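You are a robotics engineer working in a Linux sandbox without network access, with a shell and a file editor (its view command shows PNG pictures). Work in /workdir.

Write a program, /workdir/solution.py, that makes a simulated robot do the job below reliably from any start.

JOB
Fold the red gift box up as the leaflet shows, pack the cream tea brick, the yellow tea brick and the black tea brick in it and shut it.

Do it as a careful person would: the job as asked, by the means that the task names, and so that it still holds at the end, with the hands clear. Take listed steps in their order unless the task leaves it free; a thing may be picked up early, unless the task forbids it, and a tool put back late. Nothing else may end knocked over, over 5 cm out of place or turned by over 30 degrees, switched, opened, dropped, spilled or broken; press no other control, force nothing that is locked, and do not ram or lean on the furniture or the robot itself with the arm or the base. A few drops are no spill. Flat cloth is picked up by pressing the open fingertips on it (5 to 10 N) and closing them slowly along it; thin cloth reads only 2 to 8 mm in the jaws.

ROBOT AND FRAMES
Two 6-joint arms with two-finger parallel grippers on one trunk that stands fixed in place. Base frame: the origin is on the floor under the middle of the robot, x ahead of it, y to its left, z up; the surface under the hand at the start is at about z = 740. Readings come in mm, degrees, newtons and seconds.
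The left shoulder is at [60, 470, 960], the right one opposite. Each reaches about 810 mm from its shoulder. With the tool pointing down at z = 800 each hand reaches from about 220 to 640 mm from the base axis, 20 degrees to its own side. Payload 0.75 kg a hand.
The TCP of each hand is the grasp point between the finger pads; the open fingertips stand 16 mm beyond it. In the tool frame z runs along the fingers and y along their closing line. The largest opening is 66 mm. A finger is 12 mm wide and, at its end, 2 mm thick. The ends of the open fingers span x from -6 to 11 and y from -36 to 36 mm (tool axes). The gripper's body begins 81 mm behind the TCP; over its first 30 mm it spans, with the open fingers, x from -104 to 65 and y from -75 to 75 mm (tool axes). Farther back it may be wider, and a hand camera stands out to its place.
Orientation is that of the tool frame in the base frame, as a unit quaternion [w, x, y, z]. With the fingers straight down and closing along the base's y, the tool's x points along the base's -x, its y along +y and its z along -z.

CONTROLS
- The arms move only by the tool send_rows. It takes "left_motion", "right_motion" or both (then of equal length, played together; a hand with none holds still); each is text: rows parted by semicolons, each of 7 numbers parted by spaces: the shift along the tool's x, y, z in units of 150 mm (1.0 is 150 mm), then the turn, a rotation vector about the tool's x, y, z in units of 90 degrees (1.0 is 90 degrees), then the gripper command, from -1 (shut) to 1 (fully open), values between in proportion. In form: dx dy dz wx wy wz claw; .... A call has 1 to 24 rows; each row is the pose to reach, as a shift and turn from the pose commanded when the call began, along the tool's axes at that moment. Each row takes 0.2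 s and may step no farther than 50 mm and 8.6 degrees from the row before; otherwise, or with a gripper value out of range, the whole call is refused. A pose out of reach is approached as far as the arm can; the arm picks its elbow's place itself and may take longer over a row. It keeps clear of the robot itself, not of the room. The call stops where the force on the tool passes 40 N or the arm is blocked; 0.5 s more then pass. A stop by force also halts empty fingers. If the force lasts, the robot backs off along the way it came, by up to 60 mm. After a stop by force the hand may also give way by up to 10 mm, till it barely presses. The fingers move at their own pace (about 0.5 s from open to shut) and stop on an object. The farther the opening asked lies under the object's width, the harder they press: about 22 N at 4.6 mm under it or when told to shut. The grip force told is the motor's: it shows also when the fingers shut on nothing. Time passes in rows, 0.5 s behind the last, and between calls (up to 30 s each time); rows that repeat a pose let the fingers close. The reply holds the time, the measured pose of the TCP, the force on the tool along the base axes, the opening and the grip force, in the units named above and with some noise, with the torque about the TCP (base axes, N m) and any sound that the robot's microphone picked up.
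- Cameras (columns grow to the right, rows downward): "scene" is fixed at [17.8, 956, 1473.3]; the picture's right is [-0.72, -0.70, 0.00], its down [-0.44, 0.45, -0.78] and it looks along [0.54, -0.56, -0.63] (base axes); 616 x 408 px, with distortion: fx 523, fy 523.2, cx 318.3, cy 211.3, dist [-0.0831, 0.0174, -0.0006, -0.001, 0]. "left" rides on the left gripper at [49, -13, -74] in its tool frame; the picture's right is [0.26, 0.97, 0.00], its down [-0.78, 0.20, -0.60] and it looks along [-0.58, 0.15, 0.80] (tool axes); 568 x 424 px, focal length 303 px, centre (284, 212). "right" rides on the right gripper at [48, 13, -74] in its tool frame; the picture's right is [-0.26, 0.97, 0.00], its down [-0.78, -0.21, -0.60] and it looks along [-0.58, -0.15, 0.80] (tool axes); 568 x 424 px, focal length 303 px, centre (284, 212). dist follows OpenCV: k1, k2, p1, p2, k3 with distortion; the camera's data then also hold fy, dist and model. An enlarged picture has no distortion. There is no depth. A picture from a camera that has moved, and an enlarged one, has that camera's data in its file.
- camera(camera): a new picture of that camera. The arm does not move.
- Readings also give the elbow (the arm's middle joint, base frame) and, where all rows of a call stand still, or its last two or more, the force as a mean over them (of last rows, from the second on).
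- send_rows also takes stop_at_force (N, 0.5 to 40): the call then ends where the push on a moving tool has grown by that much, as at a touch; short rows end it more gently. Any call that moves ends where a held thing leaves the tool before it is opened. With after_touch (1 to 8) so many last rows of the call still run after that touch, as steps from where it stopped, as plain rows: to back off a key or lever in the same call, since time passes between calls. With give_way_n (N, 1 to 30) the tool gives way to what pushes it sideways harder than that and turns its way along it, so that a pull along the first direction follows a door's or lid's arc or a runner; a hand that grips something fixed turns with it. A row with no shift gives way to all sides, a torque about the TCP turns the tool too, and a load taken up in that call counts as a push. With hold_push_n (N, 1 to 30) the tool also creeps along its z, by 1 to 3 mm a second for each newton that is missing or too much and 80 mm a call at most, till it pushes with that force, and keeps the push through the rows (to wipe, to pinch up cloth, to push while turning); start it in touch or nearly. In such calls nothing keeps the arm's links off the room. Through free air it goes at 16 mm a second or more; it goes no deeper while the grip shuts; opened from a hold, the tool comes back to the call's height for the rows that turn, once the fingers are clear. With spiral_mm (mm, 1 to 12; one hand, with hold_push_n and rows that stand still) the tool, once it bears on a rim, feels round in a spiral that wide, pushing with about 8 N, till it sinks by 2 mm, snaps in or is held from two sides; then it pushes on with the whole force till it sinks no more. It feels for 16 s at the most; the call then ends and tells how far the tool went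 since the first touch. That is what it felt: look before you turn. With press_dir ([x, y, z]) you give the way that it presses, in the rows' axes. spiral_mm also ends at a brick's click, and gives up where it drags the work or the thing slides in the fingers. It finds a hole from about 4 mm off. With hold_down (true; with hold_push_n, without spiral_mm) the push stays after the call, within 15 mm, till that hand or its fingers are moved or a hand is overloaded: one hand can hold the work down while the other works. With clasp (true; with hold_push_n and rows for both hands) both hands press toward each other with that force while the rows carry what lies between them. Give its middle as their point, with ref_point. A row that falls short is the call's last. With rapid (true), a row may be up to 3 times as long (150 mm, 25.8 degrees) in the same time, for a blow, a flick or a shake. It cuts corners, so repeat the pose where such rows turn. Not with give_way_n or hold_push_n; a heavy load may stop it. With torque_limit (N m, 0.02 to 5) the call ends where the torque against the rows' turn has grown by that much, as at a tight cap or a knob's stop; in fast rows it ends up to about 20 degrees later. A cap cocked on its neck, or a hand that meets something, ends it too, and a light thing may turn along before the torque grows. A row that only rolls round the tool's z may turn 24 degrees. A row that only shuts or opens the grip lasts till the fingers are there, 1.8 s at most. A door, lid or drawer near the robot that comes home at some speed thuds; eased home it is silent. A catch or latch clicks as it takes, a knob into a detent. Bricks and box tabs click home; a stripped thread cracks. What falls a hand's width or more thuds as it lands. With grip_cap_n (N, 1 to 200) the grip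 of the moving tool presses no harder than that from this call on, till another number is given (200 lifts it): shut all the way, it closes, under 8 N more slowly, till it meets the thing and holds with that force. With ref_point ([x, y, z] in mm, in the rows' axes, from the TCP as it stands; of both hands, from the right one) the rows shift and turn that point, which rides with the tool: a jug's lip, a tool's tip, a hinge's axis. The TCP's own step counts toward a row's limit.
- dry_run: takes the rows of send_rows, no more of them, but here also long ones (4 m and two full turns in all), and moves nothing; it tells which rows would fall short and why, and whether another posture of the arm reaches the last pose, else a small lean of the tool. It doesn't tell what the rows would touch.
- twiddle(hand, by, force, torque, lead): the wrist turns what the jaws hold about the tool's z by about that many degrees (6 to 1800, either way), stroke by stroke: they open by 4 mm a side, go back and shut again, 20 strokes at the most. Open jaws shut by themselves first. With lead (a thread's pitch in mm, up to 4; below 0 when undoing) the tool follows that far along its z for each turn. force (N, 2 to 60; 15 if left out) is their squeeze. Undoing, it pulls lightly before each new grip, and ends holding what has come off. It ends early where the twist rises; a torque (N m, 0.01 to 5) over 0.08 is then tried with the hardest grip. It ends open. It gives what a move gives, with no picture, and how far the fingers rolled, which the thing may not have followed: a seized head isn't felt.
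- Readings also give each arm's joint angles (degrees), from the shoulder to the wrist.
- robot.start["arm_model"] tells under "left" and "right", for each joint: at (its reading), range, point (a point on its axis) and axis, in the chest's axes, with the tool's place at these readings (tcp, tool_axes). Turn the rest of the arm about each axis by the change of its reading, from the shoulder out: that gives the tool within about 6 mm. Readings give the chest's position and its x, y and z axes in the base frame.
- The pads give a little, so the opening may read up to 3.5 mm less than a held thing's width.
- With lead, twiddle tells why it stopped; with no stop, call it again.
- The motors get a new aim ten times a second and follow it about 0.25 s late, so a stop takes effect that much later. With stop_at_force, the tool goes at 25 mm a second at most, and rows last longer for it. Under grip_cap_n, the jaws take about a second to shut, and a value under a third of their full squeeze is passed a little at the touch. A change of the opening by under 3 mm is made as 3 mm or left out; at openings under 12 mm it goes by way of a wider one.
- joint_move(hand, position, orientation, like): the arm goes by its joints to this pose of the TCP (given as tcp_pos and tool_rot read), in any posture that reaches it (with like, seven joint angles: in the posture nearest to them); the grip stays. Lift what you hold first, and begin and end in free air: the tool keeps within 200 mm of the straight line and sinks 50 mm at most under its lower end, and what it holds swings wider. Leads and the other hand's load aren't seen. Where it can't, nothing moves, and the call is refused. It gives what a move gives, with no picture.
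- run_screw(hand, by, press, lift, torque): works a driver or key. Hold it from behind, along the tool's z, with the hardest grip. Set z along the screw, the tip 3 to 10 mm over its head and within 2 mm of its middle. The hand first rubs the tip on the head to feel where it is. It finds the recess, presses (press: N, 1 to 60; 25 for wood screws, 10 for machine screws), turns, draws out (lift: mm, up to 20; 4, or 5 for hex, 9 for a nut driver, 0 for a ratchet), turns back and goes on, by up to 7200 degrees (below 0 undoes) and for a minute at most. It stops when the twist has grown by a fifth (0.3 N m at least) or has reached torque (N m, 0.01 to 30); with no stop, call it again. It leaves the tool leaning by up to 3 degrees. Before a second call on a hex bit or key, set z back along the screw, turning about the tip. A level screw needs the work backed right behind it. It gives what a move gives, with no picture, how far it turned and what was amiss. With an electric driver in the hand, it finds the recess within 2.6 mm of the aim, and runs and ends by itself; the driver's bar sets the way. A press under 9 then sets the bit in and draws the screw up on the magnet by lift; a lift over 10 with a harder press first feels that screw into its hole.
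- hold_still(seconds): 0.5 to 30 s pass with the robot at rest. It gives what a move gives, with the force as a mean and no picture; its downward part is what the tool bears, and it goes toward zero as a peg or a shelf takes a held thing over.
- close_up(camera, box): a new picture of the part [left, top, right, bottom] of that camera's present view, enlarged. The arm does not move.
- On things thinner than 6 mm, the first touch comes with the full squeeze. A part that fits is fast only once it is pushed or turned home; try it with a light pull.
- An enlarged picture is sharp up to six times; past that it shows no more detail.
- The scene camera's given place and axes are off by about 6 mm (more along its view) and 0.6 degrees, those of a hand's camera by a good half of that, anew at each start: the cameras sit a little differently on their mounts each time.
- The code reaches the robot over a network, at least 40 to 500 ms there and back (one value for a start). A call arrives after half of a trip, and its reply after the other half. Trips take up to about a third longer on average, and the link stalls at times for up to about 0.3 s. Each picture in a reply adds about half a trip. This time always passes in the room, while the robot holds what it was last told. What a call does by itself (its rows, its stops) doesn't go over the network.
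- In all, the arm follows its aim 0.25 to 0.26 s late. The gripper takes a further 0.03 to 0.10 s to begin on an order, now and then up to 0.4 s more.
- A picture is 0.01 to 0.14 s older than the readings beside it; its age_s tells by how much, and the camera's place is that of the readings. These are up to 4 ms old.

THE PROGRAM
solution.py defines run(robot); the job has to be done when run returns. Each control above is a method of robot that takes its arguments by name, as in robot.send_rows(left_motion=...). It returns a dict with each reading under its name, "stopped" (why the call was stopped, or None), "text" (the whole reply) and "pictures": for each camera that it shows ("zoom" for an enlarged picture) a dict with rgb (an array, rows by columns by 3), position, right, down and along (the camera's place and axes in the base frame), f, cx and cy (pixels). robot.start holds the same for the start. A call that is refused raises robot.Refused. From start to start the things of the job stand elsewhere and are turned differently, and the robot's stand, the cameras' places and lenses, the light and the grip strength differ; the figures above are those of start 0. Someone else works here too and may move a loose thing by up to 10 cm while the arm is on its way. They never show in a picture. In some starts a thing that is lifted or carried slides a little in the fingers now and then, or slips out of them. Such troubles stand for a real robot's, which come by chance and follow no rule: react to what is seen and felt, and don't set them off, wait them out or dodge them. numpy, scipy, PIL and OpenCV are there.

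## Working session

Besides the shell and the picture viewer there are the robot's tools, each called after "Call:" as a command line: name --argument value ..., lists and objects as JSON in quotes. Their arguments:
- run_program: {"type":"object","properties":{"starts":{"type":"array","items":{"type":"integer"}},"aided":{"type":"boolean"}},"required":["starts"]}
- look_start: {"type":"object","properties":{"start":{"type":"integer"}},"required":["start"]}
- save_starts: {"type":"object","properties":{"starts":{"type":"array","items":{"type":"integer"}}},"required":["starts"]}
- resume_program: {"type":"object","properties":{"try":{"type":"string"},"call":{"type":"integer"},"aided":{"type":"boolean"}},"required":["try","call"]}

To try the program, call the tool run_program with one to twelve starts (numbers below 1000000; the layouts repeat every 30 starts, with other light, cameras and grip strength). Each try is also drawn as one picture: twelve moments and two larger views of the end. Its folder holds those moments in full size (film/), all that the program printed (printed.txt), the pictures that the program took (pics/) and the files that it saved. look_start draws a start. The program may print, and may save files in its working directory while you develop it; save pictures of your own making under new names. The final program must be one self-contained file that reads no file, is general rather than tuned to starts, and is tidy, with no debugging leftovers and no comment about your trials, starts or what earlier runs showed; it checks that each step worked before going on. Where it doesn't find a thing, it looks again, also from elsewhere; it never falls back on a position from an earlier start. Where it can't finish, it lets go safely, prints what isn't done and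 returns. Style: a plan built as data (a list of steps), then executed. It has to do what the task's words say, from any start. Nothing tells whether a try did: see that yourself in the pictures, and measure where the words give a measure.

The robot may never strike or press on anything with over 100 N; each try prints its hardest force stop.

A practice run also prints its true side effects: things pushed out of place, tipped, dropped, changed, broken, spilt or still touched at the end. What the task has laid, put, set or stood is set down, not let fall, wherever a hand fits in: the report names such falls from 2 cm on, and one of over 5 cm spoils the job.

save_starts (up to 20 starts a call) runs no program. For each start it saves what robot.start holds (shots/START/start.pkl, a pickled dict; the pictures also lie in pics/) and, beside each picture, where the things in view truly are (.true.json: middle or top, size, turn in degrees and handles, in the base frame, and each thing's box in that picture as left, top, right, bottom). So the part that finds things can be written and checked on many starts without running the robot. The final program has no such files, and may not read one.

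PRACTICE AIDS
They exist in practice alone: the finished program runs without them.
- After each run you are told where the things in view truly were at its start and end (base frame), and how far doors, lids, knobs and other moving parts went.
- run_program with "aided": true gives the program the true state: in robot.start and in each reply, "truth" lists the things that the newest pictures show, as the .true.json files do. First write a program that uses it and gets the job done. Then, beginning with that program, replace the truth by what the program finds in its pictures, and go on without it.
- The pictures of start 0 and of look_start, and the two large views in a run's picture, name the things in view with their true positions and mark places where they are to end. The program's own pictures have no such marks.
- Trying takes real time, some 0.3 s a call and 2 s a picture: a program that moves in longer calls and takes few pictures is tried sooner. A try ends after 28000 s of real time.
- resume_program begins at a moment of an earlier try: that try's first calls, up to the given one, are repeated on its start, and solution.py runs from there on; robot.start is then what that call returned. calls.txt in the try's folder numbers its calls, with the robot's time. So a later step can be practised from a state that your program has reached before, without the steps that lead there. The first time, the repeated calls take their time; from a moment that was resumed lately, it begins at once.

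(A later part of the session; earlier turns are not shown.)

```bash
cd /workdir; cat src/d_fit.py src/e_arm.py src/f_belief.py
```

```text
# ---------------------------------------------------------------- fitting the box to pictures

def make_rim(spacing=4.0):
    """Points along the cut edges of the blank, with each edge's outward normal and its panel."""
    points, normals, owners = [], [], []
    for index, panel in enumerate(PANELS.values()):
        ring = panel.outline
        sense = np.sign(np.sum(ring[:, 0] * np.roll(ring[:, 1], -1) - ring[:, 1] * np.roll(ring[:, 0], -1)))
        for k, a in enumerate(ring):
            edge = ring[(k + 1) % len(ring)] - a
            count = int(np.linalg.norm(edge) / spacing)
            if k in panel.creases:
                continue
            for s in (np.arange(count) + 0.5) / max(count, 1):
                points.append(np.r_[a + s * edge, MID])
                normals.append(sense * unit([edge[1], -edge[0], 0]))
                owners.append(index)
    return np.array(points), np.array(normals), np.array(owners)


RIM, RIM_NORMAL, RIM_OWNER = make_rim()


def inside_outline(outline, xy):
    a, b = outline, np.roll(outline, -1, 0)
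    x, y = xy[..., :1], xy[..., 1:2]
    rise = np.where(b[:, 1] == a[:, 1], 1e-9, b[:, 1] - a[:, 1])
    crossed = ((a[:, 1] > y) != (b[:, 1] > y)) & (x < a[:, 0] + (y - a[:, 1]) * (b[:, 0] - a[:, 0]) / rise)
    return crossed.sum(-1) % 2 == 1


def first_hit(poses, eye, targets, skip):
    """How far along the rays from eye to targets (1 is at the target) a panel other than `skip` is met."""
    nearest = np.full(len(targets), np.inf)
    for index, (name, panel) in enumerate(PANELS.items()):
        back = inv(poses[name])
        start, ray = apply(back, eye), (targets - eye) @ back[:3, :3].T
        face = MID + MID * np.sign(start[2] - MID)
        s = (face - start[2]) / np.where(np.abs(ray[:, 2]) < 1e-9, 1e-9, ray[:, 2])
        hit = (s > 0) & (skip != index) & inside_outline(panel.outline, start[:2] + s[:, None] * ray[:, :2])
        nearest = np.where(hit, np.minimum(nearest, s), nearest)
    return nearest


def place_points(poses, points, owners):
    stack = np.array(list(poses.values()))[owners]
    return np.einsum("nij,nj->ni", stack[:, :3, :3], points) + stack[:, :3, 3]


def match_rim(view, camera, angles, reach):
    """Finds, near each rim point that the camera (a pose in the box frame) sees, where the red face ends."""
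    poses, eye, back = panel_poses(angles), camera[:3, 3], inv(camera)
    stack = np.array(list(poses.values()))[RIM_OWNER]
    sight = eye - place_points(poses, RIM, RIM_OWNER)
    facing = np.einsum("ni,ni->n", stack[:, :3, 2], sight) / np.linalg.norm(sight, axis=1)
    points = RIM + np.outer(np.sign(facing), UP) * MID
    placed = place_points(poses, points, RIM_OWNER)
    seen = apply(back, placed)
    pixels = view.project(seen)
    outward = view.project(apply(back, place_points(poses, points + RIM_NORMAL, RIM_OWNER))) - pixels
    along = view.project(apply(back, place_points(poses, points + np.cross(UP, RIM_NORMAL), RIM_OWNER))) - pixels
    normal = np.c_[along[:, 1], -along[:, 0]] / (np.linalg.norm(along, axis=1, keepdims=True) + 1e-9)
    normal *= np.sign(np.sum(normal * outward, 1, keepdims=True))
    keep = (seen[:, 2] > 30) & (np.abs(facing) > 0.12) & view.shows(pixels)
    keep &= first_hit(poses, eye, placed, RIM_OWNER) > 0.99
    index = np.flatnonzero(keep)
    steps = np.arange(-reach - 1.0, reach + 1.01, 0.5)
    line = pixels[index, None] + steps[:, None] * normal[index, None]
    profile = view.sample(view.redness, line)
    fall = (profile[:, :-4] - profile[:, 4:]) / (np.maximum(profile[:, :-4], 0) + 12)
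    fall *= view.shows(line[:, 2:-2]) & (view.sample(view.red_share, line[:, :-4]) > 0.25)
    slope = (profile[:, 1:-3] - profile[:, 3:-1]) * (fall > 0.12)
    steps = steps[2:-2]
    best = np.argmax(slope * np.exp(-0.5 * (steps / reach) ** 2), 1)
    rows = np.arange(len(index))
    inner = np.clip(best, 1, len(steps) - 2)
    low, mid, high = (slope[rows, inner + k] for k in (-1, 0, 1))
    offset = steps[best] + 0.5 * np.clip(0.5 * (low - high) / np.minimum(low - 2 * mid + high, -1e-6), -1, 1)
    found = (slope[rows, best] > 1.5) & (best == inner)
    sought, index = RIM_OWNER[index], index[found]
    return (points[index], RIM_OWNER[index], normal[index], pixels[index] + offset[found, None] * normal[index]), sought


# ---------------------------------------------------------------- the arms

HANDS = ("left", "right")
FULL_OPENING = 66.0
JOINTS = [0, 1, 3, 4, 5, 6]
UPPER_ARM, FOREARM, HAND = np.array([59.55, 0, 300.0]), 300.0, 199.7
TOOL_AT_ZERO = np.array([[0.0, 0, 1], [0, 1, 0], [-1, 0, 0]])
TIP = np.array([3.2, 0.0, 16.0])                # the middle between the fingertips, in the tool frame


def from_reading(position, quaternion):
    w, x, y, z = quaternion
    return pose(Rotation.from_quat([x, y, z, w]).as_matrix(), position)


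def spin(axis, degrees):
    """A turn about the x (0), y (1) or z (2) axis."""
    c, s = np.cos(np.radians(degrees)), np.sin(np.radians(degrees))
    i, j = (axis + 1) % 3, (axis + 2) % 3
    R = np.eye(3)
    R[i, i], R[i, j], R[j, i], R[j, j] = c, -s, s, c
    return R


def camera_mount(hand):
    side = 1 if hand == "left" else -1
    return pose(spin(2, -90 - 14.88 * side) @ spin(0, 36.6) @ spin(2, 180), (48.55, -12.9 * side, -74.8))


def finger_hull(side, opening):
    """The corners of one finger in the tool frame."""
    rings = [(16, -1.7, 8.1, 0, 2), (-39, -21, 19.5, 5, 26), (-56, -28, 27, 7, 27), (-81, -22, 22, 9, 30)]
    return np.array([(x, side * (opening / 2 + y), z) for z, x0, x1, y0, y1 in rings for x in (x0, x1) for y in (y0, y1)])


def block(xs, ys, zs):
    return np.array([(x, y, z) for x in xs for y in ys for z in zs], float)


HAND_BLOCKS = [block((-36, 36), (-75, 75), (-112, -81)), block((34, 65), (-28, 28), (-92, -62)),
               block((-135, -75), (-25, 25), (-150, -92)), block((-80, 30), (-32, 32), (-215, -110))]


class Chain:
    """The six joints of one arm."""

    def __init__(self, hand, start):
        model = start["arm_model"][hand]
        self.mirror = -1 if hand == "left" else 1
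        self.shoulder = np.add(start["chest position"], model["point"][1])
        self.range = np.array(model["range"])[JOINTS]

    def forward(self, q):
        """The tool's pose, and a point on each joint's axis with its direction."""
        m = self.mirror
        R1 = spin(2, m * q[0])
        R3 = R1 @ spin(1, q[1] + q[2] - 90)
        R4 = R3 @ spin(0, m * q[3])
        R5 = R4 @ spin(1, q[4])
        elbow = self.shoulder + R1 @ spin(1, q[1]) @ UPPER_ARM
        wrist = elbow + FOREARM * R3[:, 0]
        return (pose(R5 @ spin(0, m * q[5]) @ TOOL_AT_ZERO, wrist + HAND * R5[:, 0]),
                np.array([self.shoulder, self.shoulder, elbow, wrist, wrist, wrist]),
                np.array([m * UP, R1[:, 1], R1[:, 1], m * R3[:, 0], R4[:, 1], m * R5[:, 0]]))

    def inverse(self, T):
        """The joint angles for a pose, elbow up and wrist bent down, and their least distance from a limit."""
        m, upper = self.mirror, np.linalg.norm(UPPER_ARM)
        wrist = T[:3, 3] - HAND * T[:3, 2] - self.shoulder
        far = np.linalg.norm(wrist)
        excess = max(far - upper - FOREARM, 0)
        bend = np.arccos(np.clip((far ** 2 - upper ** 2 - FOREARM ** 2) / (2 * upper * FOREARM), -1, 1))
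        lean = np.arctan2(np.hypot(*wrist[:2]), wrist[2]) - np.arctan2(FOREARM * np.sin(bend), upper + FOREARM * np.cos(bend))
        crank = np.arctan2(UPPER_ARM[0], UPPER_ARM[2])
        q = np.degrees([m * np.arctan2(wrist[1], wrist[0]), lean - crank, bend + crank, 0, 0, 0])
        W = (spin(2, m * q[0]) @ spin(1, q[1] + q[2] - 90)).T @ T[:3, :3] @ TOOL_AT_ZERO.T
        q[3:] = np.degrees([m * np.arctan2(W[1, 0], -W[2, 0]), np.arccos(np.clip(W[0, 0], -1, 1)), m * np.arctan2(W[0, 1], W[0, 2])])
        room = min((q - self.range[:, 0]).min(), (self.range[:, 1] - q).min(), np.degrees(bend) - 10 - excess, q[4] - 8)
        return q, float(room)

    def load(self, q):
        """The torque (N m) of the arm's weight on each joint."""
        T, points, directions = self.forward(q)
        torque = np.zeros(6)
        for middle, weight, joints in (((points[1] + points[2]) / 2, 8.8, 2), ((points[2] + points[3]) / 2, 8.8, 4),
                                       ((points[3] + T[:3, 3]) / 2 - 12 * T[:3, 0], 9.8, 6)):
            lever = middle - points[:joints]
            torque[:joints] += weight * (lever[:, 0] * directions[:joints, 1] - lever[:, 1] * directions[:joints, 0]) / 1000
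        return torque

    def hulls(self, q, opening):
        """Convex parts that enclose the arm; the first two are the fingers."""
        T, points, directions = self.forward(q)
        parts = [apply(T, part) for part in [finger_hull(1, opening), finger_hull(-1, opening)] + HAND_BLOCKS]
        for a, b in ((points[1], points[2]), (points[2], points[3])):
            link = pose(axes(b - a, directions[1]), a)
            parts.append(apply(link, block((-45, 45), (-50, 50), (-40, np.linalg.norm(b - a) + 30))))
        return parts


# ---------------------------------------------------------------- what is known

FOLDS = [name for name in PANELS if name != "floor"]


def carries(fold, name):
    return name is not None and (name == fold or carries(fold, PANELS[name].parent))


CARRIES = np.array([[carries(fold, name) for fold in FOLDS] for name in PANELS], float)


def turn_effect(point, axis):
    """What one degree about an axis does to all points, as a shift at the origin and a turn."""
    turn = np.radians(axis)
    return np.r_[np.cross(point, turn), turn]


def pose_effects(T):
    return np.column_stack([np.r_[a, 0, 0, 0] for a in T[:3, :3].T] + [turn_effect(T[:3, 3], a) for a in T[:3, :3].T])


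class Belief:
    """A Kalman filter over the errors of arms and cameras, the box's pose and its fold angles."""

    GIVING = [1, 2, 4]

    def __init__(self, chains, table):
        spreads = {"scene": [6, 6, 10, 0.6, 0.6, 0.6], "table": [3], "box": [0] * 6, "folds": [0] * len(FOLDS)}
        for hand in HANDS:
            spreads[hand + " joints"] = [2, 1, 1, 3, 3, 3]
            spreads[hand + " give"] = [0.04, 0.06, 0.2]
            spreads[hand + " mount"] = [2.5, 2.5, 3.5, 0.35, 0.35, 0.35]
        ends = np.cumsum([len(s) for s in spreads.values()])
        self.at = {name: np.arange(end - len(s), end) for (name, s), end in zip(spreads.items(), ends)}
        self.P = np.diag(np.concatenate(list(spreads.values())) ** 2.0)
        self.x = np.zeros(len(self.P))
        self.x[self.at["table"]] = table
        self.chains = chains

    @property
    def table(self):
        return float(self.x[self.at["table"]][0])

    @property
    def box(self):
        x, y, yaw, lift, roll, pitch = self.x[self.at["box"]]
        return flat(x, y, yaw, self.table + lift) @ pose(spin(0, roll) @ spin(1, pitch))

    @property
    def angles(self):
        return dict(zip(FOLDS, self.x[self.at["folds"]]))

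    def spread(self, fold):
        k = self.at["folds"][FOLDS.index(fold)]
        return float(np.sqrt(self.P[k, k]))

    def reset(self, index, value, spread):
        self.x[index] = value
        self.P[index, :] = self.P[:, index] = 0
        self.P[index, index] = np.square(spread)

    def set_box(self, T, shift, turn):
        self.reset(self.at["box"], [T[0, 3], T[1, 3], yaw_of(T), 0, 0, 0], [shift, shift, turn, 0.05, 0.02, 0.02])

    def set_fold(self, fold, angle, spread):
        self.reset(self.at["folds"][FOLDS.index(fold)], angle, spread)

    def joint_error(self, hand, q):
        error = self.x[self.at[hand + " joints"]].copy()
        error[self.GIVING] += self.x[self.at[hand + " give"]] * self.extra_load(hand, q)
        return error

    def extra_load(self, hand, q):
        return self.chains[hand].load(q)[self.GIVING] - [9, 4, 0]

    def tool(self, hand, q):
        """Where the tool truly is when its joints read q."""
        return self.chains[hand].forward(q + self.joint_error(hand, q))[0]

    def camera(self, view):
        """The true pose of a picture's camera, and how each unknown moves it."""
        effects = np.zeros((6, len(self.x)))
        if view.name == "scene":
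            T = view.read @ twist(self.x[self.at["scene"]])
            effects[:, self.at["scene"]] = pose_effects(T)
            return T, effects
        hand, chain = view.name, self.chains[view.name]
        q = chain.inverse(view.read @ inv(camera_mount(hand)))[0]
        tool, points, directions = chain.forward(q + self.joint_error(hand, q))
        T = tool @ camera_mount(hand) @ twist(self.x[self.at[hand + " mount"]])
        joints = np.column_stack([turn_effect(p, d) for p, d in zip(points, directions)])
        effects[:, self.at[hand + " joints"]] = joints
        effects[:, self.at[hand + " give"]] = joints[:, self.GIVING] * self.extra_load(hand, q)
        effects[:, self.at[hand + " mount"]] = pose_effects(T)
        return T, effects

    @staticmethod
    def levers(view, camera, points, normal):
        """Pixels of points, and how far a shift and a turn of them moves each along its normal in the picture."""
        seen = apply(inv(camera), points)
        pull = normal * view.f / seen[:, 2:]
        pull = np.c_[pull, -np.sum(pull * seen[:, :2], 1) / seen[:, 2]] @ camera[:3, :3].T
        return view.project(seen), np.c_[pull, np.cross(points, pull)]

    def rim_misses(self, view, wobble, match):
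        """How far (pixels) matched rim points lie off their targets, and the slopes of that."""
        points, owners, normal, target = match
        camera, effects = self.camera(view)
        camera, box, poses = camera @ twist(wobble), self.box, panel_poses(self.angles)
        pixels, levers = self.levers(view, camera, apply(box, place_points(poses, points, owners)), normal)
        effects = -effects
        effects[2, self.at["table"]] = 1
        effects[:, self.at["box"]] = pose_effects(flat(*box[:2, 3], 0, box[2, 3]))[:, [0, 1, 5, 2, 3, 4]]
        effects[:, self.at["box"][4:]] = pose_effects(box)[:, 3:5]
        creases = [(box @ poses[fold], PANELS[fold]) for fold in FOLDS]
        effects[:, self.at["folds"]] = np.column_stack([turn_effect(apply(T, p.pivot), T[:3, :3] @ p.axis) for T, p in creases])
        slopes = levers @ effects
        slopes[:, self.at["folds"]] *= CARRIES[owners]
        return np.sum((pixels - target) * normal, 1), slopes, -levers @ pose_effects(camera)

    def see_box(self, views, reaches=(28, 28, 20, 14, 9, 6, 4, 3)):
        """Takes in pictures of the box; returns the share of the rim in sight that is where the model puts it."""
        n, mean = len(self.x), self.x.copy()
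        wobble = np.tile([0.4, 0.4, 0.4, 0.08, 0.08, 0.08], len(views))
        prior = linalg.block_diag(self.P, np.diag(wobble ** 2))
        values, vectors = np.linalg.eigh(prior)
        root = vectors * np.sqrt(np.maximum(values, 0))
        z, matches = np.zeros(len(prior)), []
        for reach in reaches:
            for turn in range(3):
                shift = root @ z
                self.x = mean + shift[:n]
                wobbles = shift[n:].reshape(-1, 6)
                if turn == 0:
                    matches = [match_rim(view, inv(self.box) @ self.camera(view)[0] @ twist(w), self.angles, reach)
                               for view, w in zip(views, wobbles)]
                H, g, misses = np.eye(len(z)), z.copy(), []
                for k, view in enumerate(views):
                    miss, slopes, own = self.rim_misses(view, wobbles[k], matches[k][0])
                    J = slopes @ root[:n] + own @ root[n + 6 * k:n + 6 * k + 6]
                    width = np.clip(np.linalg.norm(J, axis=1), 0.8, max(reach / 4, 0.8))
                    weight = 1 / (1 + (miss / width) ** 2) ** 2 / (1.5 * width) ** 2
                    H += J.T @ (weight[:, None] * J)
                    g += J.T @ (weight * miss)
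                    misses.append(miss)
                z = z - np.linalg.solve(H, g)
        self.x = mean + (root @ z)[:n]
        self.P = root[:n] @ np.linalg.solve(H, root[:n].T)
        tried, met = np.zeros(len(PANELS)), np.zeros(len(PANELS))
        for (match, sought), miss in zip(matches, misses):
            tried += np.bincount(sought, minlength=len(PANELS))
            met += np.bincount(match[1][np.abs(miss) < 1.5], minlength=len(PANELS))
        return met, tried

    def update(self, miss, slopes, noise):
        gain = np.linalg.solve(slopes @ self.P @ slopes.T + np.diag(np.square(noise)), slopes @ self.P).T
        self.x = self.x - gain @ miss
        self.P = self.P - gain @ slopes @ self.P

    def see_fingers(self, view):
        """Finds how the camera sits on its mount from the outline of the open fingers."""
        index = self.at[view.name + " mount"]
        edges = [((-1.68, 33, 15.9), (-0.349, 0.094, -1), np.arange(3, 45, 2.0)), ((-1.68, 33, 15.9), (1, 0, 0), np.arange(2, 9.0)),
                 ((8.14, 35, 15.9), (0.206, 0.419, -1), np.arange(3, 36, 1.5))]
        rows = np.array([np.array([np.add(a, np.multiply(s, d)), d, (2, 42, -5)]) * [1, side, 1]
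                         for side in (1, -1) for a, d, steps in edges for s in steps])
        points, along, core = rows[:, 0], rows[:, 1], rows[:, 2]
        mean, P, brightness = self.x.copy(), self.P.copy(), view.smooth.max(2)
        for reach in (22, 22, 12, 6, 3, 3):
            camera = camera_mount(view.name) @ twist(self.x[index])
            pixels, ahead, middle = (view.project(apply(inv(camera), p)) for p in (points, points + along, core))
            normal = (ahead - pixels)[:, ::-1] * [1, -1]
            normal *= np.sign(np.sum((pixels - middle) * normal, 1, keepdims=True)) / np.linalg.norm(normal, axis=1, keepdims=True)
            steps = np.arange(-reach - 0.5, reach + 0.51, 0.25)
            profile = view.sample(brightness, pixels[:, None] + steps[:, None] * normal[:, None])
            rise = profile[:, 4:] - profile[:, :-4]
            miss = -steps[2:-2][np.argmax(rise / (profile[:, :-4] + 30) ** 0.3, 1)]
            slopes = np.zeros((len(miss), len(mean)))
            slopes[:, index] = -self.levers(view, camera, points, normal)[1] @ pose_effects(camera)
            noise = np.maximum(reach / 3, 1.5) * (1 + (4 * miss / reach) ** 2) + 100 * (rise.max(1) < 4)
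            before = miss + slopes @ (mean - self.x)
            self.x, self.P = mean.copy(), P.copy()
            self.update(before, slopes, noise)
        return float(np.mean(np.abs(miss) < 1))
```

```bash
cd /workdir; cat src/g_rig.py src/n_dbg.py src/x_1.py src/x_2.py dv.py sn.py build.sh
```

```text
# ---------------------------------------------------------------- moving

class Trouble(Exception):
    """A step that cannot be done."""


SAG = np.array([0, 0.16, 0.06, 0.6, 0.1, 2.0])              # degrees for each N m of the arm's weight
SOFTNESS = np.array([0.15, 0.2, 0.14, 0.5, 0.2, 2.0])       # degrees for each N m from outside
STICTION = np.array([0.14, 0.45, 0.14, 0.14, 0.22, 0.16])   # degrees by which a joint trails without load
STICTION_LOAD = np.array([0, 0.075, 0.06, 0, 0, 0])


class Arm:
    """Turns wanted true poses into aims that allow for the arm's errors, sag and friction."""

    def __init__(self, hand, chain, belief, start):
        self.hand, self.chain, self.belief = hand, chain, belief
        self.opening = FULL_OPENING
        self.bias = np.zeros(6)
        self.note(start)
        self.rest()

    def rest(self):
        """After a stop the robot's aim is the pose that it reads."""
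        self.aim, self.sent, self.way = self.chain.forward(self.q)[0], self.q.copy(), np.zeros(6)

    def note(self, reply):
        hand = self.hand
        self.q = self.chain.inverse(from_reading(reply[hand + "_tcp_pos"], reply[hand + "_tool_rot"]))[0]
        self.width = reply[hand + "_gripper_width"]
        self.force = np.array(reply[hand + "_wrist_force"])

    @property
    def tool(self):
        return self.belief.tool(self.hand, self.q)

    @property
    def tip(self):
        return apply(self.tool, TIP)

    def hulls(self):
        return self.chain.hulls(self.q + self.belief.joint_error(self.hand, self.q), self.width)

    def reading_for(self, T):
        q, room = self.chain.inverse(T)
        if room < -4:
            raise Trouble(f"the {self.hand} hand does not reach {np.round(T[:3, 3])}")
        return q - self.belief.joint_error(self.hand, q)

    def aims(self, readings, pushes):
        """The poses to ask for so that the joints pass through these readings, pushing with these forces."""
        out, last = [], self.sent
        for q, push in zip(readings, pushes):
            load = self.chain.load(q)
            self.way = np.clip(self.way + (q - last) / 0.06, -1, 1)
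            asked = q - SAG * load - self.bias + self.way * (STICTION + STICTION_LOAD * np.abs(load))
            if push is not None:
                T, points, directions = self.chain.forward(q)
                asked += SOFTNESS * (np.cross(directions, apply(T, TIP) - points) @ push) / 1000
            out.append(self.chain.forward(asked)[0])
            last = q
        self.sent = last
        return out


def spaced(start, poses, speed):
    """Poses from start through the given ones, at most `speed` mm (a degree counts as 4 mm) apart."""
    out = []
    for end in poses:
        step = untwist(inv(start) @ end)
        count = max(int(np.ceil(max(np.linalg.norm(step[:3]), 4 * np.linalg.norm(step[3:])) / speed)), 1)
        out += [blend(start, end, (k + 1) / count) for k in range(count)]
        start = end
    return out


class Rig:
    """The robot: moves in true poses, and pictures that feed the belief."""

    def __init__(self, robot):
        self.robot = robot
        chains = {hand: Chain(hand, robot.start) for hand in HANDS}
        self.belief = Belief(chains, 740.0)
        self.arms = {hand: Arm(hand, chains[hand], self.belief, robot.start) for hand in HANDS}
        self.sounds = []

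    def note(self, reply):
        for arm in self.arms.values():
            arm.note(reply)
        self.sounds += [line for line in reply["text"].splitlines() if "sound" in line or "heard" in line]

    def play(self, tracks, **options):
        """Sends, for each hand, rows of (aim, opening)."""
        count = max(len(track) for track in tracks.values())
        rows = {hand: [] for hand in tracks}
        last = {hand: self.arms[hand].aim for hand in tracks}
        for k in range(count):
            now = {hand: track[min(k, len(track) - 1)] for hand, track in tracks.items()}
            steps = np.array([untwist(inv(last[hand]) @ now[hand][0]) for hand in tracks])
            parts = int(max(np.linalg.norm(steps[:, :3], axis=1).max() / 48, np.linalg.norm(steps[:, 3:], axis=1).max() / 8)) + 1
            for hand, (aim, opening) in now.items():
                rows[hand] += [(blend(last[hand], aim, (j + 1) / parts), opening) for j in range(parts)]
                last[hand] = aim
        for first in range(0, len(rows[hand]), 20):
            texts = {}
            for hand in tracks:
                arm, batch = self.arms[hand], rows[hand][first:first + 20]
                numbers = [np.r_[untwist(inv(arm.aim) @ aim) / ([150] * 3 + [90] * 3), 2 * opening / FULL_OPENING - 1]
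                           for aim, opening in batch]
                texts[hand + "_motion"] = "; ".join(" ".join(f"{v:.6f}" for v in row) for row in numbers)
                arm.aim, arm.opening = batch[-1]
            reply = self.robot.send_rows(**texts, **options)
            self.note(reply)
            if reply["stopped"]:
                for hand in tracks:
                    self.arms[hand].rest()
                return reply["stopped"]
        return None

    def track(self, hand, poses, opening=None, push=None, speed=12.0):
        """Rows through these true poses; opening and push may be given for each pose."""
        arm, readings, openings, pushes = self.arms[hand], [], [], []
        start, was = self.belief.tool(hand, arm.sent), arm.opening
        for k, end in enumerate(poses):
            wanted = was if opening is None else opening[k] if np.ndim(opening) else opening
            part = spaced(start, [end], speed)
            readings += [arm.reading_for(T) for T in part]
            openings += list(np.linspace(was, wanted, len(part) + 1)[1:])
            pushes += [push[k] if np.ndim(push) == 2 else push] * len(part)
            start, was = end, wanted
        return list(zip(arm.aims(readings, pushes), np.clip(openings, 0, FULL_OPENING)))

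    def go(self, hand, *poses, cap=None, **how):
        return self.play({hand: self.track(hand, poses, **how)}, **({} if cap is None else {"grip_cap_n": cap}))

    def stiffness(self, hand):
        """The force (N) that each mm of lag of the fingertips stands for."""
        T, points, directions = self.arms[hand].chain.forward(self.arms[hand].q)
        J = np.cross(directions, apply(T, TIP) - points)
        return np.linalg.inv(J.T @ (np.radians(SOFTNESS)[:, None] * J) / 1000 + 0.1 * np.eye(3))

    def force_through(self, hand, poses, pushes, limit=24.0, every=4, within=1.5, **how):
        """Follows poses against a load: what the tips lag behind is added to the expected pushes."""
        arm, extra = self.arms[hand], np.zeros(3)
        pushes = np.broadcast_to(pushes, (len(poses), 3))
        parts = [range(k, min(k + every, len(poses))) for k in range(0, len(poses), every)]
        for n, part in enumerate(parts + [[len(poses) - 1]] * 4):
            wanted = np.array([pushes[k] + extra for k in part])
            wanted *= np.minimum(1, limit / (np.linalg.norm(wanted, axis=1, keepdims=True) + 1e-9))
            if self.go(hand, *[poses[k] for k in part], push=wanted, **how):
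                break
            lag = apply(poses[part[-1]], TIP) - arm.tip
            if n >= len(parts) - 1 and (np.linalg.norm(lag) < within or n >= len(parts) and np.linalg.norm(wanted[-1]) > limit - 0.1):
                break
            extra = wanted[-1] - pushes[part[-1]] + self.stiffness(hand) @ lag
        return wanted[-1]

    def settle(self, hand, within=1.0, tries=3):
        """In free air: trims the aim till the fingertips are where they were sent."""
        arm = self.arms[hand]
        for _ in range(tries):
            if np.linalg.norm(arm.tip - apply(self.belief.tool(hand, arm.sent), TIP)) < within:
                break
            error = arm.q - arm.sent
            overshot = error * arm.way > 0
            arm.bias += np.clip(error, -0.5, 0.5) * (np.abs(error) > 0.06)
            arm.way = np.where(overshot & (np.abs(error) > 0.12), -np.sign(error), arm.way)
            self.play({hand: [(aim, arm.opening) for aim in arm.aims([arm.sent], [None])]})

    def swing(self, hand, goal, opening=None):
        """Goes by the joints from the present pose to another."""
        arm = self.arms[hand]
        start, end = arm.sent, arm.reading_for(goal)
        count = int(np.max(np.abs(end - start) / [4.5, 4.5, 4.5, 7, 7, 7.5])) + 2
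        ease = (1 - np.cos(np.linspace(0, np.pi, count + 1)[1:])) / 4 + np.linspace(0, 0.5, count + 1)[1:]
        aims = arm.aims([start + s * (end - start) for s in ease], [None] * count)
        self.play({hand: [(aim, arm.opening if opening is None else opening) for aim in aims]})

    def view(self, name):
        view = View(name, self.robot.camera(camera=name)["pictures"][name])
        view.hide(self.belief.camera(view)[0], [part for hand, arm in self.arms.items()
                                                for part in arm.hulls()[:2 if hand == name else None]])
        return view
import pickle,os,sys
from PIL import Image
np.set_printoptions(precision=1,suppress=True,linewidth=200)
TN={'front':'front wall','top':'wall top','inner':'inner wall','back':'back wall','flap':'lid flap','left wing':'left lid wing','right wing':'right lid wing'}
class Spy:
    """counts calls, remembers the truth"""
    def __init__(s,robot,n=0): s.r=robot; s.n=n; s.start=robot.start; s.Refused=robot.Refused; s.truth={}; s.keep(robot.start); s.log=[]
    def keep(s,r):
        s.fresh=set()
        for t in r.get('truth') or []:
            if t['name']!='tea brick': s.truth[t['name']]=t; s.fresh.add(t['name'])
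        s.bricks=[t for t in r.get('truth') or [] if t['name']=='tea brick']
        if 'clock' in r: s.clock=r['clock']
    def __getattr__(s,name):
        def call(**k):
            s.n+=1
            r=getattr(s.r,name)(**k); s.keep(r); s.last=r
            extra=[l for l in r['text'].splitlines() if not l.startswith(('clock','left_','right_','chest','left joints','right joints')) and 'times; it' not in l and 'stops so far' not in l]
            if extra and name not in('camera','close_up'): print('   [%d]'%s.n,extra)
            return r
        return call
    def angles(s):
        return {f:s.truth['red gift box '+TN.get(f,f)]['now'] for f in FOLDS if 'red gift box '+TN.get(f,f) in s.fresh}
    def show(s,tag=''):
        b=s.truth['red gift box']
        print('[%d %.0fs]'%(s.n,s.clock),tag,'box',[int(a) for a in b['centre']],int(b['yaw']),'tilt',b['tilt'],' '.join('%s=%d'%(''.join(w[0] for w in f.split()) if ' ' in f else f,a) for f,a in s.angles().items() if abs(a)>.5))
def save(rig,tag):
    r=rig.robot; rig.robot=None
    pickle.dump((r.n,rig),open(f'ck_{r.n}.pkl','wb')) if False else pickle.dump((r.n,{k:v for k,v in rig.__dict__.items() if k not in('belief','arms')},{k:v for k,v in rig.belief.__dict__.items() if k!='chains'},{h:{k:v for k,v in a.__dict__.items() if k not in('chain','belief')} for h,a in rig.arms.items()},{h:a.chain.__dict__ for h,a in rig.arms.items()}),open(f'ck_{r.n}.pkl','wb'))
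    rig.robot=r; print('checkpoint',tag,'call',r.n)
def load(robot,path):
    n,rd,bd,ad,cd=pickle.load(open('/workdir/runs/'+path,'rb'))
    rig=Rig.__new__(Rig); rig.__dict__.update(rd); rig.robot=Spy(robot,n)
    ch={}
    for h in HANDS: ch[h]=Chain.__new__(Chain); ch[h].__dict__.update(cd[h])
    rig.belief=Belief.__new__(Belief); rig.belief.__dict__.update(bd); rig.belief.chains=ch; rig.arms={}
    for h in HANDS:
        a=Arm.__new__(Arm); a.__dict__.update(ad[h]); a.chain=ch[h]; a.belief=rig.belief; rig.arms[h]=a
    return rig
def snap(rig,tag,at=(0,0,20),size=170):
    """scene close-up round a point of the box frame; prints the truth"""
    if not hasattr(rig,'scene'): return
    v=View('scene',rig.scene); P=apply(inv(v.read),apply(rig.belief.box,at)); u=v.project(P); w=size*v.f[0]/P[2]
    w=max(w,52); box=[int(max(u[0]-w,0)),int(max(u[1]-w*.66,0)),int(min(u[0]+w,v.width)),int(min(u[1]+w*.66,v.height))]
    im=np.ascontiguousarray(rig.robot.close_up(camera='scene',box=box)['pictures']['zoom']['rgb'])
    im=np.uint8(255*np.clip(im/np.percentile(im,99),0,1)**.7)
    cv2.putText(im,'%d %s'%(rig.robot.n,tag),(4,18),0,.6,(255,255,0),2); Image.fromarray(im).save('snap_%04d.jpg'%rig.robot.n)
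    rig.robot.show(tag)
def overlay(rig,view,tag=''):
    be=rig.belief; C=inv(be.box)@be.camera(view)[0]; im=np.uint8(255*np.clip(view.rgb/np.percentile(view.rgb,99),0,1)**.7)
    (pts,own,nrm,tg),_=match_rim(view,C,be.angles,3); poses=panel_poses(be.angles)
    for n,P in PANELS.items():
        X=apply(inv(C)@poses[n],np.c_[P.outline,np.full(len(P.outline),MID)])
        if X[:,2].min()>10: cv2.polylines(im,[np.int32(view.project(X)*16)],True,(0,255,255),1,cv2.LINE_AA,4)
    for t in tg: im[int(np.clip(t[1]+.5,0,view.height-1)),int(np.clip(t[0]+.5,0,view.width-1))]=(255,255,0)
    cv2.putText(im,'%d %s %s'%(rig.robot.n,view.name,tag),(4,18),0,.6,(255,255,0),2); Image.fromarray(im).save('snap_%04d%s.jpg'%(rig.robot.n,view.name[0]))
def hand_pose(tip,z,y):
    R=axes(z,y); return pose(R,np.asarray(tip)-R@TIP)
def best(rig,hand,T):
    F=T@about(TIP,UP,180)
    return max((T,F),key=lambda A:min(rig.arms[hand].chain.inverse(A)[1],20)-abs(rig.arms[hand].chain.inverse(A)[0][5])/20)
def look_pose(rig,hand,target,far,lean,roll):
    ch=rig.arms[hand].chain; out=unit(np.r_[(target-ch.shoulder)[:2],0]); side=np.cross(UP,out)
    R=rot(side,-lean[0])@rot(out,lean[1])@rot(UP,roll)@axes(-UP,side)
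    sight=R@unit([-.4,0,.9])
    return pose(R,target-far*sight-R@camera_mount(hand)[:3,3])
def lift(T,z): return pose(None,z*UP)@T
def st(rig,h,tag=''):
    a=rig.arms[h]; B=inv(rig.belief.box); print(' ',tag,h[0],apply(B@a.tool,TIP+[0,a.width/2,0]),apply(B@a.tool,TIP-[0,a.width/2,0]),'w',a.width,'F',a.force.round(),'g',rig.robot.last.get(h+'_finger_force'),ang(rig))
def ang(rig):
    b=rig.robot.truth['red gift box']
    now=rig.robot.angles(); old=LASTANG.copy(); LASTANG.update({f:a for f,a in now.items() if abs(a-old.get(f,0))>.9})
    return '| %s t%s '%([int(c) for c in b['centre'][:2]],b['tilt'])+' '.join('%s=%.0f'%(''.join(w[0] for w in f.split()) if ' ' in f else f,a) for f,a in now.items() if abs(a-old.get(f,0))>.9)
LASTANG={}
def true_box(rig):
    b=rig.robot.truth['red gift box']; rig.belief.set_box(flat(*b['centre'][:2],b['yaw']),1,1); B=rig.belief.box
    return B,B[:3,0],B[:3,1]
def run(robot):
    robot=Spy(robot); rig=Rig(robot); be=rig.belief; rig.scene=robot.start['pictures']['scene']
    b=robot.truth['red gift box']; be.set_box(flat(*b['centre'][:2],b['yaw']),5,2); be.reset(be.at['table'],740,1)
    for h in HANDS:
        be.see_fingers(View(h,robot.start['pictures'][h]))
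        arm=rig.arms[h]; T=pose(axes(-UP,[0,1,0]),[300,330*(1 if h=='left' else -1),1000]); x,y,z,w=Rotation.from_matrix(T[:3,:3]).as_quat()
        rig.note(robot.joint_move(hand=h,position=T[:3,3].tolist(),orientation=[w,x,y,z])); arm.aim=T; arm.sent=arm.q.copy()
    for h in HANDS:
        arm=rig.arms[h]; home=be.tool(h,arm.sent)
        for at,far,lean,roll in [((0,30),320,(0,0),0),((0,0),260,(20,0),80),((0,40),230,(20,-25),0),((0,0),260,(20,0),-80),((0,0),220,(10,25),0)]:
            T=look_pose(rig,h,apply(be.box,[*at,0]),far,lean,roll)
            if arm.chain.inverse(T)[1]<3: print('skip'); continue
            rig.swing(h,T); e0=arm.tip-apply(T,TIP); eq=arm.q-arm.sent; rig.settle(h); e1=arm.tip-apply(T,TIP)
            v=rig.view(h); met,tried=be.see_box([v]); print(h,robot.n,met.sum(),tried.sum(),e0,e1,'cal',arm.tip-apply(T,TIP)-e1,eq.round(2).tolist())
        rig.swing(h,home)
    save(rig,'calibrated')
    # touch tests
    for h,at in (('left',(-60,20,3)),('right',(0,-20,3))):
        arm=rig.arms[h]; B=be.box; home=be.tool(h,arm.sent)
        out=unit(np.r_[(B[:3,3]-arm.chain.shoulder)[:2],0])
        T=best(rig,h,hand_pose(apply(B,at),-UP+.45*out,np.cross(UP,out)))
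        rig.swing(h,pose(None,60*UP)@T,opening=0); rig.go(h,pose(None,8*UP)@T); print(apply(inv(B),arm.tip),arm.force)
        for f in (0,2,5,10,15):
            rig.go(h,T,push=-f*UP); print(f,apply(inv(B),arm.tip),arm.force)
        rig.go(h,pose(None,60*UP)@T); rig.swing(h,home,opening=66)
def run(robot):
    rig=load(robot,'028_start12/ck_215.pkl'); be=rig.belief
    snap(rig,'pre',(0,0,0),200); B=sync(rig); unhold(rig,'left',90)
    tip2(rig,'left','left side',-35 if PANELS['left side'].axis[1]<0 else 35,[('front',32,(20,-76,1),-90)]); snap(rig,'started',(0,-60,0),200); sync(rig)
    save(rig,'started'); kink(rig,'right'); snap(rig,'kink',(0,-60,0),150); sync(rig)
    if be.angles['top']+be.angles['inner']<40: return
    carry_box(rig,'left','left side',flat(405,25,0,be.table)); snap(rig,'moved',(0,-60,0),150); sync(rig)
    save(rig,'kinked')
    crimp(rig,'right')
from dev import *
exec(open('/workdir/src/n_dbg.py').read()); exec(open('/workdir/src/n_exp.py').read())
class FakeR:
    start={}; Refused=Exception
def offline(path): return load(FakeR(),path)
# mosaic of snaps of the last run: sn.py [first [last [cols [scale]]]]
from dev import *
run=os.environ.get('RUN'); run=glob.glob('/workdir/runs/'+run+'*')[0] if run else lastrun()
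a=[float(x) for x in sys.argv[1:]]+[0,9999,3,.8][len(sys.argv)-1:]
fs=[f for f in sorted(glob.glob(run+'/snap_*.jpg')) if a[0]<=int(os.path.basename(f)[5:9])<=a[1]]
mosaic([np.asarray(Image.open(f)) for f in fs],int(a[2]),scale=a[3]); print(len(fs))
#!/bin/bash
cd /workdir; cat src/[a-n]_*.py src/$1.py > solution.py; python3 -c "import ast;ast.parse(open('solution.py').read())"
```

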